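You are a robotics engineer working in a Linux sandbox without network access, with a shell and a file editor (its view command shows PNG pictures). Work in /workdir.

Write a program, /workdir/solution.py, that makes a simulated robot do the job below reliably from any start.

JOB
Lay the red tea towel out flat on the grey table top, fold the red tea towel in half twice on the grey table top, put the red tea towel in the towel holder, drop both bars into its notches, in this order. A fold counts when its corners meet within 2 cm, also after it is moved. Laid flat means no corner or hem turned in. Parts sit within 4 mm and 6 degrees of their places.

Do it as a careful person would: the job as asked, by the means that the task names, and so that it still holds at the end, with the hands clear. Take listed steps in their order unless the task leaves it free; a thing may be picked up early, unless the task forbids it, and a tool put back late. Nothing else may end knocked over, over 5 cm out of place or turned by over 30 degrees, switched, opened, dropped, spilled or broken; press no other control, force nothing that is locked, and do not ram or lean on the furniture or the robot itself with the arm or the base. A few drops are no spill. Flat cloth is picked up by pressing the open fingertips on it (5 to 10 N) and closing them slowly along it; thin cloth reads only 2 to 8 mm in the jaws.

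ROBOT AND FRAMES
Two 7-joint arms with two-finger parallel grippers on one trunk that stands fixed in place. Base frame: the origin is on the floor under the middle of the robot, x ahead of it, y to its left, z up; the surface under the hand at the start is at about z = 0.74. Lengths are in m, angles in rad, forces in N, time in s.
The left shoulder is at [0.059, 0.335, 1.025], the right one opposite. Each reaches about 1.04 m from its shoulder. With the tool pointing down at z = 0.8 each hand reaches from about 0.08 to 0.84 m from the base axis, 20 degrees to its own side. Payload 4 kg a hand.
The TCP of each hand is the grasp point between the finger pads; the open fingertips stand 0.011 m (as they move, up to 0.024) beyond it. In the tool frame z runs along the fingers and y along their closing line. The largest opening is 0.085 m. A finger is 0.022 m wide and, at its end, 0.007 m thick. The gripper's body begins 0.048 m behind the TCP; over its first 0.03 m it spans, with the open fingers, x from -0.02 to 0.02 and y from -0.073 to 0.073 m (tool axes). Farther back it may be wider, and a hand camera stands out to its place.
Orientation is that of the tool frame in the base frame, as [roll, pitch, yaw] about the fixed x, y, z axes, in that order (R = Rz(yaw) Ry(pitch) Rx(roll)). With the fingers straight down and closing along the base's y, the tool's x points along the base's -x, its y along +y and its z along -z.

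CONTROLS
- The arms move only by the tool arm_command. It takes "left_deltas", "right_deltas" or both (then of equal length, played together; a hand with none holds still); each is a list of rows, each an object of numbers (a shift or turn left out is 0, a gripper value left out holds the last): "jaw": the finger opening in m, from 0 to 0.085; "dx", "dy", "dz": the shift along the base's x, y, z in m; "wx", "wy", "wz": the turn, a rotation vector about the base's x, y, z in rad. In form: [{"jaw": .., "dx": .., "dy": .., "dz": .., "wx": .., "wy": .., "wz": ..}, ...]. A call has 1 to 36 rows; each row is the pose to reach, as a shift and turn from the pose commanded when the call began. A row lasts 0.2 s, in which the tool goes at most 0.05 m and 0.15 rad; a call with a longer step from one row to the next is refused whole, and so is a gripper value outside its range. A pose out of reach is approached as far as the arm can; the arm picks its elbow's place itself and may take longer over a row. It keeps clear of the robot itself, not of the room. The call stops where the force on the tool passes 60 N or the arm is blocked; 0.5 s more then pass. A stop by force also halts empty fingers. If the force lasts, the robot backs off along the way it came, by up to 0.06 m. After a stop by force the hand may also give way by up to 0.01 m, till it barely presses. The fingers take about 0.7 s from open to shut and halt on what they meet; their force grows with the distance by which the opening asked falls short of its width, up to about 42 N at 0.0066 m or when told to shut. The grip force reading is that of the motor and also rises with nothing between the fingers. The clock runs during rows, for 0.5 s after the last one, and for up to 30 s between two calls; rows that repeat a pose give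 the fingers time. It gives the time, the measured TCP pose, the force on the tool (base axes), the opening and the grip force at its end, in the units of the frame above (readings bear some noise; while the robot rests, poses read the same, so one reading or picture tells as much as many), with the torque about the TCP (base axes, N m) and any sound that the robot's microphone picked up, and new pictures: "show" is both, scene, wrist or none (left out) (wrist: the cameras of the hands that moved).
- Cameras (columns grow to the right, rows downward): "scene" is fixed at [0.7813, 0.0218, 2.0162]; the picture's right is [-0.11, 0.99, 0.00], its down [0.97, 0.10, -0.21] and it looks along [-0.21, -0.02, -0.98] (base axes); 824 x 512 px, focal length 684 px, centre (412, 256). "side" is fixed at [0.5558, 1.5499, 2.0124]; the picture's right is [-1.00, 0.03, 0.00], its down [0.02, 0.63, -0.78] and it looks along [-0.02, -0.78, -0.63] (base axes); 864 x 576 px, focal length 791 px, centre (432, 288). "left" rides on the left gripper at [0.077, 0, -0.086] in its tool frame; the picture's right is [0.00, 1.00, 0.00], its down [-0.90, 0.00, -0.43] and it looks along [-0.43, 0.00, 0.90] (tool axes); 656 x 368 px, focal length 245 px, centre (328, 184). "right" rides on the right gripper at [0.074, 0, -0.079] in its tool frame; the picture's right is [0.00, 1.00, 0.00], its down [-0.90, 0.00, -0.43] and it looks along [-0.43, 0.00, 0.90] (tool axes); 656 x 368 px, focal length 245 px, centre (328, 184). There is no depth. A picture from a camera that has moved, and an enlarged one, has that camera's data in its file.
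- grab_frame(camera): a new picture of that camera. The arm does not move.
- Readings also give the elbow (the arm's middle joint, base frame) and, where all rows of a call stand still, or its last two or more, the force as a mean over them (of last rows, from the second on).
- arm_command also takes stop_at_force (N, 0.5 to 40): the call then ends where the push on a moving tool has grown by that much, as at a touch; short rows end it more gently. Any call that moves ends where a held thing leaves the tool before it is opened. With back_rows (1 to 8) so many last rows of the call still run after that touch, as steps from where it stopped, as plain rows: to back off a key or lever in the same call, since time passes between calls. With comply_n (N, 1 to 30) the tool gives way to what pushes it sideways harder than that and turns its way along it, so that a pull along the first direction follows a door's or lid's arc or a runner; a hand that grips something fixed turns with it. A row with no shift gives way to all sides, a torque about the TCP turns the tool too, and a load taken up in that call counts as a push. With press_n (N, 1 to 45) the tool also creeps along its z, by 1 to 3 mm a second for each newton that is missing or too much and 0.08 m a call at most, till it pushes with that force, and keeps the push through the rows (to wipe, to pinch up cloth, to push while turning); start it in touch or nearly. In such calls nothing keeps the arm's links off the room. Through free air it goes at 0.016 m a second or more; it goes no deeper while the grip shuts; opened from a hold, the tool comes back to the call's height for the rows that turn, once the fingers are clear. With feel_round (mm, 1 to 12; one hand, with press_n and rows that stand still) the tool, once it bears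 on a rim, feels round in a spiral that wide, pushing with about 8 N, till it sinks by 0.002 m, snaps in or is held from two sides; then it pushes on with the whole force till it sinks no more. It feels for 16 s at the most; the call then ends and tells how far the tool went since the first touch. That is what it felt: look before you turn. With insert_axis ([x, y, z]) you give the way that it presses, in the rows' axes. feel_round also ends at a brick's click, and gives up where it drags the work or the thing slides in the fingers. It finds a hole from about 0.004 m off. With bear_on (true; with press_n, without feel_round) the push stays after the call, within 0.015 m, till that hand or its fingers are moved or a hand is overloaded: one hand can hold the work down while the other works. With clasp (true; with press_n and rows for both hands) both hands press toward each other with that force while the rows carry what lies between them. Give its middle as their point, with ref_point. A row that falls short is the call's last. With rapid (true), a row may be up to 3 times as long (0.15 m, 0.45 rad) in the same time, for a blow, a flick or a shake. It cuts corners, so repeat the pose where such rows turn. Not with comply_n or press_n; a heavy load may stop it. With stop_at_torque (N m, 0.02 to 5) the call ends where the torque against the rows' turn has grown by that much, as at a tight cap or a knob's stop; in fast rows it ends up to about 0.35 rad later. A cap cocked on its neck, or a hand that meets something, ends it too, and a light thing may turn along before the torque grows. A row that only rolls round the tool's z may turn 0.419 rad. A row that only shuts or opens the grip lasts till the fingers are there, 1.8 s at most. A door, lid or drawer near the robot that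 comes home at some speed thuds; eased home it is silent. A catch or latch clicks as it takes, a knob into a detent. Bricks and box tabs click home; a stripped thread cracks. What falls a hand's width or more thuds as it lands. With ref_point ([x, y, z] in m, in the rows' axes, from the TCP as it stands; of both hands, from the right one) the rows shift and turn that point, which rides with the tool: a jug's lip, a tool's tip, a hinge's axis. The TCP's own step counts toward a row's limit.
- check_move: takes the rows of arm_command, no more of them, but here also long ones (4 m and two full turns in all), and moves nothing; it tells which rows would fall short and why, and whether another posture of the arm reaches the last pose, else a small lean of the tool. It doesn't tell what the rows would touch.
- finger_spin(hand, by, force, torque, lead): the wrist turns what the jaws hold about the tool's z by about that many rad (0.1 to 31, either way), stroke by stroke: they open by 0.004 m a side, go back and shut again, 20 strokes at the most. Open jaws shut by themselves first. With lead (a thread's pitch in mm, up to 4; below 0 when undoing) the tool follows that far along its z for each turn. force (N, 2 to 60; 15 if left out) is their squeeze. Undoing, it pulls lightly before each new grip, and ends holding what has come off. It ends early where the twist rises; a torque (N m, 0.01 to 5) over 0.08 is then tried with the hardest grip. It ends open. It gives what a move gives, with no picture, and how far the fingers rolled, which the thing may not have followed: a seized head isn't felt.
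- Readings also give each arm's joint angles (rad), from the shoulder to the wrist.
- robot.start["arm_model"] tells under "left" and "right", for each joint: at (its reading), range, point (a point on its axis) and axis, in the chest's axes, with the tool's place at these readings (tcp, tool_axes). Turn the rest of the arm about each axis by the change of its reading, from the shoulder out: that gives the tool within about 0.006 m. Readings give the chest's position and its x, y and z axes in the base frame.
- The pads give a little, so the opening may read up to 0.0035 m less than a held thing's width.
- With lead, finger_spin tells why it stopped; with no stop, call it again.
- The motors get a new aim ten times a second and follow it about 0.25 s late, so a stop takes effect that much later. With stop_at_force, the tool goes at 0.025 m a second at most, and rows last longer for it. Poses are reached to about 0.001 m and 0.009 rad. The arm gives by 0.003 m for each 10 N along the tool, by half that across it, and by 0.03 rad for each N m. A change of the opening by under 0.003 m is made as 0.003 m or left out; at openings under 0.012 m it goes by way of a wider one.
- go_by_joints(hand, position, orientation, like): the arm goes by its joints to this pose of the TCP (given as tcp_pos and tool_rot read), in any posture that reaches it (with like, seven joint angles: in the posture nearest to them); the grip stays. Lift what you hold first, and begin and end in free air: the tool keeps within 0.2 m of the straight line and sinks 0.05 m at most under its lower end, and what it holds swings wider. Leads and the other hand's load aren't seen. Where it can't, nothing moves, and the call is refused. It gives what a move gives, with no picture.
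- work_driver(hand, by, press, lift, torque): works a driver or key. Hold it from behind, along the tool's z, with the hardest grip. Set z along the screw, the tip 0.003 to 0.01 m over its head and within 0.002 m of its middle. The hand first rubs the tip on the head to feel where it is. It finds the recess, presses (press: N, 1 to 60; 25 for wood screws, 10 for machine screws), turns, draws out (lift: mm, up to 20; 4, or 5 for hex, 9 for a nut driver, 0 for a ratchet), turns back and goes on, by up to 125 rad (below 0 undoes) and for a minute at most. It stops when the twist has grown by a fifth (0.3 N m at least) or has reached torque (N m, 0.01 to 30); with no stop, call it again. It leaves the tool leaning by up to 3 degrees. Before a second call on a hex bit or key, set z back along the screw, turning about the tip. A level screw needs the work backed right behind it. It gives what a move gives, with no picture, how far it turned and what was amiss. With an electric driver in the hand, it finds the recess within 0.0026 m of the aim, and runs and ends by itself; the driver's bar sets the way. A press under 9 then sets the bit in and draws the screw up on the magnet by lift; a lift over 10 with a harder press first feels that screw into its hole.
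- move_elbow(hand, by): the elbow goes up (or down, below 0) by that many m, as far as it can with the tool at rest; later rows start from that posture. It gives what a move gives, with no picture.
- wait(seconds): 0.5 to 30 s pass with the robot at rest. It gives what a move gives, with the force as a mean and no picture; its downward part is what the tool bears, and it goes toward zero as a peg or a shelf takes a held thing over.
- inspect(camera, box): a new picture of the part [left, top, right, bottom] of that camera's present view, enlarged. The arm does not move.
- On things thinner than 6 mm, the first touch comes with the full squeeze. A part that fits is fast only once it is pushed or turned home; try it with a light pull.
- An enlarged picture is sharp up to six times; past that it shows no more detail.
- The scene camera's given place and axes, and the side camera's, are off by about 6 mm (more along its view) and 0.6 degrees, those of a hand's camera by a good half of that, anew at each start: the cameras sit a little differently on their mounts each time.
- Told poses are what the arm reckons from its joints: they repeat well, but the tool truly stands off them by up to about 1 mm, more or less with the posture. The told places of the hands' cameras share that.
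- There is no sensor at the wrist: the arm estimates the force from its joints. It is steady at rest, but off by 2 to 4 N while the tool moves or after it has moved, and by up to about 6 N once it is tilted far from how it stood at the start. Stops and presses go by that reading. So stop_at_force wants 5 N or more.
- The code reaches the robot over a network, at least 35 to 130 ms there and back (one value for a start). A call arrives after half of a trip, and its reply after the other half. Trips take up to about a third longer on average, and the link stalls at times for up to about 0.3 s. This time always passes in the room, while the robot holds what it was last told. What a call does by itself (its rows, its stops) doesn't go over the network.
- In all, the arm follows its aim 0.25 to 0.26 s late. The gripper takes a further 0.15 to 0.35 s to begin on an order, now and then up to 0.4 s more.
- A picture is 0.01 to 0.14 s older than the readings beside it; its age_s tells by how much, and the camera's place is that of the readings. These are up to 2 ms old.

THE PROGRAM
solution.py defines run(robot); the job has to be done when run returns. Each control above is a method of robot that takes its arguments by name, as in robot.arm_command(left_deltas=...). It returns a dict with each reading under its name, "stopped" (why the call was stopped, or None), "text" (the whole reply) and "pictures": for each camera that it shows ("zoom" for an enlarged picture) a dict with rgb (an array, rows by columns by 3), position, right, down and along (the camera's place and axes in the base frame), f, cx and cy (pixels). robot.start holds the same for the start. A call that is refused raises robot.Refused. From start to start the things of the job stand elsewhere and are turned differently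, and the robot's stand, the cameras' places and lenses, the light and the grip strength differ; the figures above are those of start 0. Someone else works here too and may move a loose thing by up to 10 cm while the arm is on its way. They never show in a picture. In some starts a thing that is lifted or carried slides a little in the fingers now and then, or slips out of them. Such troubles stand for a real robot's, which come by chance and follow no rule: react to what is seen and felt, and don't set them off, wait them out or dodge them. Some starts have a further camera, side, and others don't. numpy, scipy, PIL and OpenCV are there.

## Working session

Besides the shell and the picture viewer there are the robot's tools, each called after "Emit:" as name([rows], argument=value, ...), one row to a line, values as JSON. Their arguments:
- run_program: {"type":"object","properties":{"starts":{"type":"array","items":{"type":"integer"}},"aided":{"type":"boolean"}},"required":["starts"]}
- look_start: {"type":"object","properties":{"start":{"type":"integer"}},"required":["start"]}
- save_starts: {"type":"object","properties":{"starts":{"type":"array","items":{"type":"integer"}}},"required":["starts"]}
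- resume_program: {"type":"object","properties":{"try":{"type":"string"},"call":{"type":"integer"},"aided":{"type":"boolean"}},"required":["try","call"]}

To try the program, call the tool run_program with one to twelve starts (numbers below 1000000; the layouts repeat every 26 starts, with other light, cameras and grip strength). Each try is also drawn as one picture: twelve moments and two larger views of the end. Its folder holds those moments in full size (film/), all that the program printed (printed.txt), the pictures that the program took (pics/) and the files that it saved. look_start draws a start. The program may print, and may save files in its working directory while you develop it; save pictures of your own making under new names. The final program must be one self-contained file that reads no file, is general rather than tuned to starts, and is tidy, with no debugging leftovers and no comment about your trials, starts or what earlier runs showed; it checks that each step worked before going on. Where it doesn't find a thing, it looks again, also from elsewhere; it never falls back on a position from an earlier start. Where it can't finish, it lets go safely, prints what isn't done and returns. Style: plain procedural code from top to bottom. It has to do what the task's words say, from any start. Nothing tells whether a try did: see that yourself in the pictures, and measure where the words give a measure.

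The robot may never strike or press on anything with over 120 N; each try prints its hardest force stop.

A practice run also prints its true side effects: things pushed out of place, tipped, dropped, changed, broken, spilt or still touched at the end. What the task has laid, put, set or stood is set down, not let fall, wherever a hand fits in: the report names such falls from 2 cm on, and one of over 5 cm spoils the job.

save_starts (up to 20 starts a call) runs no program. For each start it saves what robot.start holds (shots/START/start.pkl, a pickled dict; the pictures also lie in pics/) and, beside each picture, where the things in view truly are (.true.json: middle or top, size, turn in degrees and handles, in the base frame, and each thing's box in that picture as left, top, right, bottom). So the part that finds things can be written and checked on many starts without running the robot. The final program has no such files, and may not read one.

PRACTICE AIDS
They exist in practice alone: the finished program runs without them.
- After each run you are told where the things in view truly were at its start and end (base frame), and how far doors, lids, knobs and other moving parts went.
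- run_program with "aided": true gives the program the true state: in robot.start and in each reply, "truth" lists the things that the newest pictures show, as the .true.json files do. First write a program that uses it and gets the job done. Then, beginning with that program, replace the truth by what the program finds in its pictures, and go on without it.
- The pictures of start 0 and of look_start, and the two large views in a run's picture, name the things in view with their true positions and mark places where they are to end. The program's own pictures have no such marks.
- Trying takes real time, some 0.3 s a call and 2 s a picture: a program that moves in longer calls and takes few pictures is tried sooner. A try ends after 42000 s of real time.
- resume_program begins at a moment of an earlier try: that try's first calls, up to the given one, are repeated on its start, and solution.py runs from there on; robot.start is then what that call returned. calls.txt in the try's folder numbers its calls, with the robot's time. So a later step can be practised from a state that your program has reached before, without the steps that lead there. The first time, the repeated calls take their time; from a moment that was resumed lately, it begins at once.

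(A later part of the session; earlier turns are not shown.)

```bash
cd /workdir && wc -l core.py find.py cloth.py fold.py bars.py main.py dev.py && cat core.py
```

```text
  566 core.py
  120 find.py
  474 cloth.py
  222 fold.py
  175 bars.py
  117 main.py
  121 dev.py
 1795 total
import math

import cv2
import numpy as np
from scipy import ndimage, optimize
from scipy.spatial.transform import Rotation

HANDS = ("left", "right")
OTHER = {"left": "right", "right": "left"}
SIDE = {"left": 1.0, "right": -1.0}
SHOULDER = {"left": np.array([0.06, 0.333, 1.025]), "right": np.array([0.06, -0.333, 1.025])}
UPPER_ARM, FOREARM, ARM_RADIUS, WRIST_TO_TIP, TCP_TO_TIP = 0.4208, 0.3143, 0.048, 0.3335, 0.024
HAND_BALLS = np.array([[0, -0.02, -0.02, 0.02], [0, 0.02, -0.02, 0.02], [0, -0.045, -0.075, 0.027], [0, 0.045, -0.075, 0.027],
                       [0, 0, -0.12, 0.04], [0, 0, -0.17, 0.042], [0, 0, -0.22, 0.045], [0, 0, -0.275, 0.046], [0.076, 0, -0.12, 0.023],
                       [0.047, -0.025, -0.18, 0.026], [0.047, 0.025, -0.18, 0.026], [-0.046, 0, -0.128, 0.027]])
CAMERA = np.array([0.076, 0.0, -0.107])
DOWN = np.diag([-1.0, 1.0, -1.0])
UP = np.array([0.0, 0.0, 1.0])
TOP, TABLE = 0.74, (0.69, 0.998)
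LONG, SHORT, FIRM = 0.50, 0.345, 0.0016
HOLDER, RIM, NOTCH_AT, NOTCH_FLOOR = np.array([0.252, 0.332]), 0.029, 0.07, 0.046
BAR, SHAFT, CAP, CARRY = 0.28, 0.014, 0.022, 0.09
END_INSET, GLIDE, PATIENCE = 0.018, 0.0038, 800.0
SWING = ((0.07, 0.06, 0.14, 0.4, 0.0), (0.15, 0.11, 0.2, 0.9, 0.0), (0.23, 0.13, 0.22, 1.57, 0.0), (0.3, 0.13, 0.22, 2.5, 0.15), (0.35, 0.13, 0.215, 3.1, 0.4))
LANDING = ((0.06, (0.08, 0.1), 0.6), (0.022, (0.037, 0.05), 0.7), (0.0, (0.011, 0.018), 0.7))
EVERYWHERE = (np.array([0.15, -1.1]), np.array([1.15, 0.7]))
S = {"mount": {hand: np.zeros(6) for hand in HANDS}, "calibrated": False, "wall": -2.0}


class Trouble(Exception):
    """The job cannot go on."""


class Retry(Exception):
    """A step went wrong and has to begin again with a new look."""


# ---------------------------------------------------------------- geometry

def norm(v):
    return float(np.linalg.norm(v))


def unit(v):
    v = np.asarray(v, float)
    return v / (norm(v) + 1e-12)


def along(angle):
    return np.array([np.cos(angle), np.sin(angle)])


def heading(v):
    return math.atan2(v[1], v[0])


def across(v):
    return np.array([-v[1], v[0]])


def wrap(angle, period=2 * math.pi):
    return (angle + period / 2) % period - period / 2


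def at(xy, height):
    """The point that lies so high over the table top."""
    return np.array([xy[0], xy[1], TOP + height])


def turn(vector):
    return cv2.Rodrigues(np.asarray(vector, float))[0]


def turn_vector(matrix):
    return Rotation.from_matrix(matrix).as_rotvec()


def tool_axes(yaw, lean):
    """Fingers down, turned by yaw (0: camera toward the robot), then leant so that they point along lean."""
    return turn([lean[1], -lean[0], 0.0]) @ turn([0.0, 0.0, yaw]) @ DOWN


def yaw_and_lean(axes, about):
    """The yaw, wound as near to about as can be, and the lean of a tool with these axes."""
    lean = unit(axes[:2, 2]) * math.acos(np.clip(-axes[2, 2], -1, 1))
    yaw = heading(tool_axes(0.0, lean).T @ axes[:, 1] * [-1, 1, 1]) - math.pi / 2
    return {"yaw": about + wrap(yaw - about), "lean": lean}


# ---------------------------------------------------------------- reach

def posture(hand, tip, axes):
    """Shoulder-to-wrist distance and wrist bend, with the elbow up."""
    z = axes[:, 2]
    wrist = tip - WRIST_TO_TIP * z - SHOULDER[hand]
    span = norm(wrist)
    rise = math.acos(np.clip((UPPER_ARM ** 2 + span ** 2 - FOREARM ** 2) / (2 * UPPER_ARM * span), -1, 1))
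    out = wrist / span
    elbow = UPPER_ARM * (math.cos(rise) * out + math.sin(rise) * unit(UP - out[2] * out))
    return span, math.acos(np.clip(unit(wrist - elbow) @ z, -1, 1))


def reach_lean(hand, tip, lean=(0.0, 0.0), way=None, most=1.6):
    """The lean nearest to the wished one, changed along way, with which the arm reaches tip; None if none does."""
    outward = unit((tip - SHOULDER[hand])[:2])
    way = outward if way is None else way * np.sign(way @ outward + 1e-9)
    lean = np.asarray(lean, float)
    sign = -1.0 if posture(hand, tip, tool_axes(0.0, lean))[0] < 0.275 else 1.0
    for extra in np.arange(0.0, most, 0.02):
        span, bend = posture(hand, tip, tool_axes(0.0, lean + sign * extra * way))
        if 0.275 <= span <= 0.712 and bend <= 1.9:
            return lean + sign * extra * way
    return None


def yaw_room(hand, tip, yaw):
    """How far the last joint stays from its ends."""
    return math.pi - abs(yaw - heading(tip - SHOULDER[hand]) - math.pi)


def pick_yaw(hand, tip, closing, near=None, then=()):
    """A yaw that shuts the fingers along closing and leaves room for the later (tip, turn) pairs."""
    near = S[hand]["yaw"] if near is None else near
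    first = wrap(heading(closing) - math.pi / 2, math.pi)

    def cost(yaw):
        room = min([yaw_room(hand, tip, yaw)] + [yaw_room(hand, p, yaw + by) for p, by in then])
        return abs(yaw - near) + 40 * max(0.0, 0.3 - room)

    return min((first + k * math.pi for k in range(-1, 4)), key=cost)


# ---------------------------------------------------------------- the arms' postures

def joints_of(hand):
    return np.array(S["now"][hand + "_joint angles"], float)


def arm_at(hand, joints):
    """The places of the arm's joints and of its TCP, the tool's axes, and how the tool follows each joint."""
    model, rotation, shift = S["arms"][hand], np.eye(3), np.array(S["now"]["chest position"], float)
    points, axes = [], []
    for point, axis, angle in zip(model["point"], model["axis"], joints - model["at"]):
        points.append(rotation @ point + shift)
        axes.append(rotation @ axis)
        rotation = turn(axes[-1] * angle) @ rotation
        shift = points[-1] - rotation @ point
    points, axes = np.array(points + [rotation @ model["tcp"] + shift]), np.array(axes)
    return points, rotation @ np.transpose(model["tool_axes"]), np.hstack([np.cross(axes, points[-1] - points[:-1]), axes]).T


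def follow(hand, joints, state):
    """The joint angles that the arm takes for a hand state: it turns its joints as little as it can."""
    aim = tool_axes(state["yaw"], state["lean"])
    for _ in range(2):
        points, axes, slopes = arm_at(hand, joints)
        error = np.r_[state["tip"] - TCP_TO_TIP * aim[:, 2] - points[-1], turn_vector(aim @ axes.T)]
        joints = joints + slopes.T @ np.linalg.solve(slopes @ slopes.T + 1e-4 * np.eye(6), error)
    return joints


def forecast(hand, joints, path):
    return np.array([joints := follow(hand, joints, state) for state in path])


def wall_gap(hand, course):
    """How near the elbow comes to the wall along the table's right edge."""
    return min(arm_at(hand, joints)[0][3, 1] for joints in course) - ARM_RADIUS - S["wall"]


def strain(hand, course):
    """How far the arm comes too near the wall or its joints' ends, or is left with its elbow aside; 0 if all is easy."""
    low, high = np.transpose(S["arms"][hand]["range"])
    ends = max(0.0, 0.07 - np.min([course - low, high - course]))
    return 40 * max(0.0, 0.045 - wall_gap(hand, course)) + 10 * ends + max(0.0, abs(course[-1, 2]) - 0.6)


def set_elbow(hand, path):
    """Swings the elbow, with the hand where it is, to the place from which the path is easiest; in small steps if it holds something."""
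    choices = {0: joints_of(hand)}
    for sense in (1, -1):
        joints, swing = choices[0], sense * np.eye(7)[2]
        for step in range(1, 22):
            idle = np.linalg.svd(arm_at(hand, joints)[2])[2][-1]
            swing = idle * np.sign(idle @ swing)
            choices[sense * step] = joints = follow(hand, joints + 0.1 * swing, S[hand])

    def cost(step):
        course = forecast(hand, choices[step], [S[hand]] + path[::-2][::-1])
        aside = np.abs(course[:, 2])
        return strain(hand, course) + 0.2 * (aside.mean() + aside[-1]) + 0.005 * abs(step)

    best, now = min(range(-21, 22, 3), key=cost), S["now"]
    for step in range(best, 0, -np.sign(best) * (3 if holds(hand) else 12) or 1)[::-1]:
        try:
            note(S["robot"].go_by_joints(hand=hand, position=now[hand + "_tcp_pos"], orientation=now[hand + "_tool_rot"], like=choices[step].tolist()))
        except S["robot"].Refused as why:
            log("   elbow refused", str(why)[:150])
            return
        log("   elbow", hand, choices[0][2], choices[step][2], joints_of(hand)[2], round(S["now"]["time_s"] - now["time_s"], 1), S["now"]["stopped"])


def clearance(joints):
    """The least gap between the two hands and arms."""
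    balls = []
    for hand in HANDS:
        points, axes, _ = arm_at(hand, joints[hand])
        arm = np.vstack([np.linspace(points[5], points[3], 7), np.linspace(points[3], points[1], 8)])
        balls.append((np.vstack([points[-1] + (HAND_BALLS[:, :3] + TCP_TO_TIP * UP) @ axes.T, arm]), np.r_[HAND_BALLS[:, 3], [ARM_RADIUS] * len(arm)]))
    (p, r), (q, s) = balls
    return float(np.min(np.linalg.norm(p[:, None] - q, axis=2) - r[:, None] - s))


def prepare(paths):
    """Sets the elbows of hands in free air for their paths, and makes sure that the arms meet neither the wall nor each other."""
    count = len(next(iter(paths.values())))
    courses = {hand: np.tile(joints_of(hand), (count + 1, 1)) for hand in HANDS}
    for hand, path in paths.items():
        courses[hand] = forecast(hand, joints_of(hand), [S[hand]] + path)
        if S[hand]["tip"][2] > TOP + 0.075 and strain(hand, courses[hand][1:]) > (0.4 if holds(hand) else 0.0):
            if P.get("v"): log("   strain", hand, courses[hand][1:].min(0), courses[hand][1:].max(0), wall_gap(hand, courses[hand]))
            set_elbow(hand, path)
            courses[hand] = forecast(hand, joints_of(hand), [S[hand]] + path)
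        watch(hand, courses[hand])
        if wall_gap(hand, courses[hand]) < min(0.008, wall_gap(hand, courses[hand][:1]) - 0.003):
            raise Retry("an elbow would meet the wall")
    gaps = [clearance({hand: courses[hand][i] for hand in HANDS}) for i in range(count + 1)]
    if min(gaps) < 0.03: log("   tight", min(gaps), int(np.argmin(gaps)), count)
    if min(gaps) < min(0.005, gaps[0] - 0.003):
        raise Retry("the arms would meet")


# ---------------------------------------------------------------- moving

def note(reply, zoomed=None):
    """Keeps the newest readings, and corrects the hand cameras' pictures by what is known of their mounts."""
    if "left_tcp_pos" in reply:
        S["now"] = reply
    pics = reply.get("pictures") or {}
    for name, hand in (("left", "left"), ("right", "right"), ("zoom", zoomed)):
        if name in pics and hand in HANDS:
            pics[name] = {**remounted(pics[name], S["mount"][hand]), "jaw": width(hand)}
    if "truth" in reply:
        S["truth"] = reply["truth"]
    return reply


def time_left():
    return S["now"]["time_s"] < PATIENCE


def tool_pose(hand):
    now = S["now"]
    return np.array(now[hand + "_tcp_pos"], float), Rotation.from_euler("xyz", now[hand + "_tool_rot"]).as_matrix()


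def tip_of(hand):
    tcp, axes = tool_pose(hand)
    return tcp + TCP_TO_TIP * axes[:, 2]


def width(hand):
    return S["now"][hand + "_width"]


def holds(hand):
    return S[hand]["jaw"] == 0.0 and width(hand) > 0.0007


def read_hand(hand):
    """Takes the hand's place, yaw and lean from the readings; the yaw's winding comes from the last joint."""
    about = heading(tip_of(hand) - SHOULDER[hand]) + math.pi - SIDE[hand] * joints_of(hand)[6]
    if hand in S and abs(about - S[hand]["yaw"]) > 2.8: log("   winding", hand, about, S[hand]["yaw"])
    S[hand] = {"tip": tip_of(hand), **yaw_and_lean(tool_pose(hand)[1], about), "jaw": S.get(hand, {}).get("jaw")}


def play(paths, **options):
    """Plays lists of hand states, one for each row, in as many calls as it takes."""
    count = len(next(iter(paths.values())))
    prepare(paths)
    size = math.ceil(count / math.ceil(count / 36))
    for first in range(0, count, size):
        rows = {}
        for hand, path in paths.items():
            tcp, axes = tool_pose(hand)
            rows[hand + "_deltas"] = []
            for state in path[first:first + size]:
                aim = tool_axes(state["yaw"], state["lean"])
                step = np.r_[state["tip"] - TCP_TO_TIP * aim[:, 2] - tcp, turn_vector(aim @ axes.T)]
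                row = dict(zip(("dx", "dy", "dz", "wx", "wy", "wz"), map(float, step)))
                if state["jaw"] is not None:
                    row["jaw"] = float(state["jaw"])
                rows[hand + "_deltas"].append(row)
        last = first + size >= count
        try:
            reply = note(S["robot"].arm_command(**rows, **{k: v for k, v in options.items() if last or k != "show"}))
        except S["robot"].Refused as why:
            raise Retry(str(why)) from why
        missed = 0.0
        trace(rows, options)
        for hand, path in paths.items():
            S[hand] = dict(path[min(first + size, count) - 1])
            miss = norm(tip_of(hand) - S[hand]["tip"])
            if miss > 0.008 or reply["stopped"]:
                log("   off", hand, round(miss, 4), (reply["stopped"] or "")[:60], [x[:400] for x in reply["text"].split("\n") if "short" in x])
            missed = max(missed, miss)
            read_hand(hand)
        if reply["stopped"] and "stop_at_force" in options and "left the tool" not in reply["stopped"]:
            break
        if reply["stopped"] or missed > 0.05:
            raise Retry(reply["stopped"] or "a hand fell short of its goal")
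    return reply


def go_home():
    """Takes each arm, by its joints, to the posture in which it began."""
    start, done = S["robot"].start, []
    for hand in HANDS * 2:
        try:
            if hand not in done:
                note(S["robot"].go_by_joints(hand=hand, position=start[hand + "_tcp_pos"], orientation=start[hand + "_tool_rot"], like=start[hand + "_joint angles"]))
                done.append(hand)
        except S["robot"].Refused as why:
            log("   home refused", str(why)[:150])
            continue
        read_hand(hand)


def between(hand, a, b, part):
    state = {k: a[k] + (b[k] - a[k]) * part for k in ("tip", "yaw", "lean")}
    lean = reach_lean(hand, state["tip"], state["lean"])
    state["lean"] = state["lean"] if lean is None else lean
    state["jaw"] = b["jaw"]
    return state


def row_load(a, b, speed):
    """The step from one hand state to the next, as a part of what one row may hold."""
    ra, rb = tool_axes(a["yaw"], a["lean"]), tool_axes(b["yaw"], b["lean"])
    shift = norm(b["tip"] - a["tip"] - TCP_TO_TIP * (rb[:, 2] - ra[:, 2]))
    return max(shift / (0.2 * speed), norm(turn_vector(rb @ ra.T)) / 0.14)


def move(goals, speed=0.23, hold=0, **options):
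    """Moves the hands together through their lists of goals (tip, yaw, lean, jaw; what is left out stays)."""
    goals = {h: g if isinstance(g, list) else [g] for h, g in goals.items()}
    ends = {h: dict(S[h]) for h in goals}
    paths = {h: [dict(S[h])] for h in goals}
    for leg in range(max(len(g) for g in goals.values())):
        starts = ends
        ends = {h: {**starts[h], **(g[leg] if leg < len(g) else {})} for h, g in goals.items()}
        for end in ends.values():
            end["tip"], end["lean"] = np.asarray(end["tip"], float), np.asarray(end["lean"], float)
        parts = np.linspace(0.0, 1.0, 13)
        fine = {h: [paths[h][-1]] + [between(h, starts[h], ends[h], p) for p in parts[1:]] for h in goals}
        loads = np.max([[row_load(a, b, speed) for a, b in zip(f, f[1:])] for f in fine.values()], axis=0)
        total = np.r_[0.0, np.cumsum(loads + 1e-6)]
        for place in np.interp(np.linspace(0.0, total[-1], math.ceil(total[-1]) + 1)[1:], total, range(13)):
            i = min(int(place), 11)
            for h, f in fine.items():
                state = {k: f[i][k] + (f[i + 1][k] - f[i][k]) * (place - i) for k in ("tip", "yaw", "lean")}
                paths[h].append({**state, "jaw": ends[h]["jaw"]})
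    return play({h: p[1:] + [p[-1]] * hold for h, p in paths.items()}, **options)


# ---------------------------------------------------------------- seeing

def project(pic, points):
    d = np.asarray(points, float) - pic["position"]
    depth = np.maximum(d @ pic["along"], 1e-6)
    return np.stack([pic["cx"] + pic["f"] * (d @ pic["right"]) / depth, pic["cy"] + pic["f"] * (d @ pic["down"]) / depth], -1)


def remounted(pic, fix):
    """The picture with its camera shifted and turned a little, both in the camera's own axes."""
    axes = np.array([pic["right"], pic["down"], pic["along"]], float)
    return {**pic, "position": pic["position"] + fix[:3] @ axes, **dict(zip(("right", "down", "along"), turn(fix[3:]) @ axes))}


def grab(camera):
    return note(S["robot"].grab_frame(camera=camera))["pictures"][camera]


def enlarged(hand, pic, points):
    """A new, enlarged picture of the part of pic that holds the points."""
    px, size = project(pic, points), pic["rgb"].shape[1::-1]
    box = np.r_[np.clip(px.min(0), 0, np.subtract(size, 60)), np.clip(px.max(0), 60, size)]
    return note(S["robot"].inspect(camera=hand, box=[int(v) for v in box]), hand)["pictures"]["zoom"]


def over(hand, xy, yaw, height, ahead=0.17):
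    """The goal at which the hand's camera is so high over the table and sees xy a little ahead, leaning round it for reach."""
    outward = unit(xy - SHOULDER[hand][:2])
    for angle in sorted(np.arange(-0.5, 0.9, 0.02), key=abs):
        axes = tool_axes(yaw, angle * outward)
        ray = axes @ [-ahead, 0.0, 1.0]
        tip = at(xy, 0.0) + ray * height / ray[2] - axes @ CAMERA
        span, bend = posture(hand, tip, axes)
        if 0.28 <= span <= 0.708 and bend <= 1.88:
            return {"tip": tip, "yaw": yaw, "lean": angle * outward}
    raise Retry("a place to be looked at is out of reach")


def look(goals):
    """Moves the hands to their goals and gives their cameras' pictures."""
    reply = move(goals, hold=1, show="wrist")
    return {h: reply["pictures"][h] if h in reply["pictures"] else grab(h) for h in goals}


def disc(radius):
    return cv2.getStructuringElement(cv2.MORPH_ELLIPSE, (2 * radius + 1, 2 * radius + 1))


def sample(pic, points):
    """The picture's colours at a grid of points, and which of them it shows clear of the hand's own fingers."""
    px = (project(pic, points) - 0.5).astype(np.float32)
    rows, cols = pic["rgb"].shape[:2]
    shown = (px[..., 0] > 0) & (px[..., 0] < cols - 1) & (px[..., 1] > 0) & (px[..., 1] < rows - 1)
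    if "jaw" in pic:
        u, v = np.abs(px[..., 0] - pic["cx"]) / pic["f"], (px[..., 1] - pic["cy"]) / pic["f"]
        gap = 4.0 * pic["jaw"]
        shown &= (v < 0.11) | (u > 0.12 + gap + 1.25 * (v - 0.11)) | ((u < gap - 0.05) & (v < 0.55))
    return cv2.remap(np.asarray(pic["rgb"], np.float32), px[..., 0], px[..., 1], cv2.INTER_LINEAR), shown


def from_above(pic, low, high, height, cell):
    """The picture redrawn on a level plane (rows along x, columns along y), and where it has something to show."""
    x, y = np.meshgrid(np.arange(low[0], high[0], cell), np.arange(low[1], high[1], cell), indexing="ij")
    return sample(pic, np.stack([x, y, np.full_like(x, TOP + height)], -1))


def tints(rgb, shown):
    """Redness, yellowness and brightness as logarithms, each against the grey of the table."""
    r, g, b = np.moveaxis(np.log(rgb + 6.0), -1, 0)
    red, yellow, light = r - g, g - b, g
    grey = shown & (red < 0.24) & (yellow < 0.3) & (light > np.percentile(light[shown], 90) - 0.7)
    if grey.sum() < 50:
        grey = shown
    return [c - np.median(c[grey]) for c in (red, yellow, light)]


def cloth_view(pics, low, high, height=0.002, cell=0.001):
    """The towel seen from above in one or more pictures: its mask, its outline, and where nothing is known."""
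    best = None
    for pic in pics:
        rgb, shown = from_above(pic, low, high, height, cell)
        if shown.sum() < 500:
            continue
        red, yellow, light = tints(cv2.GaussianBlur(rgb, (0, 0), 0.8), shown)
        dark = ((light < -0.8) & (red < 0.25)).astype(np.uint8)
        dark = cv2.dilate(cv2.morphologyEx(dark, cv2.MORPH_OPEN, disc(9)), disc(5))
        x, y = np.ogrid[low[0]:high[0]:cell, low[1]:high[1]:cell]
        range_ = np.sqrt((x - pic["position"][0]) ** 2 + (y - pic["position"][1]) ** 2 + (pic["position"][2] - TOP) ** 2)
        layer = np.dstack([np.where(shown & (dark == 0), 1.0 / range_, 0.0), red, yellow, light, rgb])
        best = layer if best is None else np.where(layer[..., :1] > best[..., :1], layer, best)
    if best is None:
        return None
    known, red, yellow, light = best[..., 0] > 0, best[..., 1], best[..., 2], best[..., 3]
    strong = (known & (red > 0.5) & (yellow < 0.3 * red)).astype(np.uint8)
    strong = cv2.morphologyEx(strong, cv2.MORPH_OPEN, disc(2))
    pale = known & (red > 0.085) & (yellow < 0.6 * red + 0.06) & (cv2.dilate(strong, disc(13)) > 0)
    mask = cv2.morphologyEx(((strong > 0) | pale).astype(np.uint8), cv2.MORPH_OPEN, disc(1))
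    mask = cv2.morphologyEx(np.pad(mask, 14), cv2.MORPH_CLOSE, disc(13))[14:-14, 14:-14].copy()
    contours = cv2.findContours(mask, cv2.RETR_EXTERNAL, cv2.CHAIN_APPROX_NONE)[0]
    contour = max(contours, key=cv2.contourArea, default=None)
    if contour is None or cv2.contourArea(contour) * cell ** 2 < 0.0006:
        return None
    mask = cv2.drawContours(np.zeros_like(mask), [contour], -1, 1, -1)
    cells = contour[:, 0, ::-1]
    edge = cv2.erode(np.pad(known, 1).astype(np.uint8), disc(5))[1:-1, 1:-1][cells[:, 0], cells[:, 1]] > 0
    ring = ndimage.gaussian_filter1d(cells * cell + low, 1.5, axis=0, mode="wrap")
    run = np.r_[0.0, np.cumsum(np.linalg.norm(np.diff(ring, axis=0), axis=1))]
    even = np.arange(0.0, run[-1], 0.001)
    outline = np.stack([np.interp(even, run, ring[:, k]) for k in (0, 1)], -1)
    free = np.interp(even, run, edge.astype(float)) > 0.99
    if np.sum(outline[:, 0] * np.roll(outline[:, 1], -1) - outline[:, 1] * np.roll(outline[:, 0], -1)) < 0:
        outline, free = outline[::-1], free[::-1]
    return {"mask": mask, "known": known, "outline": outline, "free": free, "low": np.array(low), "cell": cell, "rgb": best[..., 4:],
            "red": red, "area": mask.sum() * cell ** 2, "middle": np.array(ndimage.center_of_mass(mask)) * cell + low}


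def fit_line(points):
    """A point, the direction from the first point to the last, and the scatter about the line."""
    middle = points.mean(0)
    way = np.linalg.svd(points - middle, full_matrices=False)[2][0]
    way = way * np.sign(way @ (points[-1] - points[0]) + 1e-12)
    return middle, way, float(np.std((points - middle) @ across(way)))


def crossing(p, u, q, v):
    return p + u * ((q - p) @ across(v)) / (u @ across(v) + 1e-12)


def read_off(view, layer, points):
    return ndimage.map_coordinates(view[layer], np.moveaxis((points - view["low"]) / view["cell"], -1, 0), order=1)


def off_outline(view, point):
    return float(np.min(np.linalg.norm(view["outline"] - point, axis=1)))


def straight_run(view, index, step):
    """How many outline points on from index, in the sense of step, stay on one straight line."""
    line = view["outline"]
    points = line[(index + step * np.arange(8, min(640, len(line) // 2))) % len(line)]
    run = 0
    for n in range(12, len(points), 4):
        chord = unit(points[n] - points[0])
        if np.abs((points[:n] - points[0]) @ across(chord)).max() > 0.003 + 0.000018 * n:
            break
        run = n
    return run + 8


def weave_match(view, xy, way, radius=0.033):
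    """How the checks round xy run: the size of the number tells how plainly, its real part how well along and across way."""
    i, j = np.round((xy - view["low"]) / view["cell"]).astype(int)
    r = int(radius / view["cell"])
    box = np.s_[max(i - r, 0):max(i + r, 2), max(j - r, 0):max(j + r, 2)]
    inside = cv2.erode(view["mask"] & view["known"], disc(3))[box]
    if inside.sum() < 200:
        return 0j
    dx, dy = np.gradient(cv2.GaussianBlur(view["red"][box], (0, 0), 1.5))
    weight = (dx ** 2 + dy ** 2) * inside
    return np.sum(weight * np.exp(4j * (np.arctan2(dy, dx) - heading(way)))) / (weight.sum() + 1e-9)


def tip_at(view, index):
    """The place of the outline at index as a tip: its point, its inward way, and whether it looks like a flat corner of the towel."""
    line = view["outline"]
    (p, u, su), (q, v, sv) = (fit_line(line[(index + s * np.arange(8, np.clip(straight_run(view, index, s) - 10, 50, 80))) % len(line)]) for s in (1, -1))
    angle = math.acos(np.clip(u @ v, -1, 1))
    point = crossing(p, u, q, v) if 0.9 < angle < 2.3 else line[index]
    blunt = off_outline(view, point)
    point = point if blunt < 0.012 else line[index]
    inward = unit(unit(p - line[index]) + unit(q - line[index]) + 0.3 * across(line[(index + 1) % len(line)] - line[index - 1]) / 0.002 * (angle > 2.3))
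    weave = weave_match(view, point + 0.05 * inward, along(heading(inward) + math.pi / 4))
    around = point + 0.08 * along(np.linspace(0.0, 2 * math.pi, 72, endpoint=False)).T
    return {"point": point, "inward": inward, "edges": (u, v), "angle": angle, "blunt": blunt, "weave": weave.real, "plain": abs(weave),
            "bulk": 4 * np.mean(read_off(view, "mask", around)),
            "clean": abs(angle - math.pi / 2) < 0.27 and blunt < 0.01 and max(su, sv) < 0.0017 and weave.real > 0.42}


def find_tips(view):
    """The pointed places of the outline that are seen whole."""
    line = view["outline"]
    ahead, behind = np.roll(line, -22, 0) - line, line - np.roll(line, 22, 0)
    bend = np.arctan2(behind[:, 0] * ahead[:, 1] - behind[:, 1] * ahead[:, 0], np.sum(ahead * behind, 1))
    peaks = (bend > 0.7) & (bend == ndimage.maximum_filter1d(bend, 41, mode="wrap"))
    return [tip_at(view, i) for i in np.flatnonzero(peaks & ndimage.minimum_filter1d(view["free"], 41, mode="wrap"))]


def corner_toward(view, way):
    """The corner that lies farthest along way, where its two hems would meet if it were not turned in; None if it is not square."""
    line = view["outline"]
    index = np.argmax(line @ way - 9 * ~view["free"])
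    hems = []
    for sense in (1, -1):
        fits = {k: fit_line(line[(index + sense * np.arange(k, k + 60)) % len(line)]) for k in range(8, 56, 6)}
        hems.append(fits[min(fits, key=lambda k: fits[k][2] + 1.5e-5 * k)])
    (p, u, su), (q, v, sv) = hems
    point, inward, angle = crossing(p, u, q, v), unit(u + v), math.acos(np.clip(u @ v, -1, 1))
    blunt, weave = off_outline(view, point), weave_match(view, point + 0.06 * inward, along(heading(inward) + math.pi / 4)).real
    if 1.2 < angle < 2.0 and max(su, sv) < 0.003 and blunt < 0.035 and weave > 0.3:
        return {"point": point, "inward": inward, "edges": (u, v), "angle": angle, "blunt": blunt, "weave": weave, "clean": blunt < 0.008}
    return None
```

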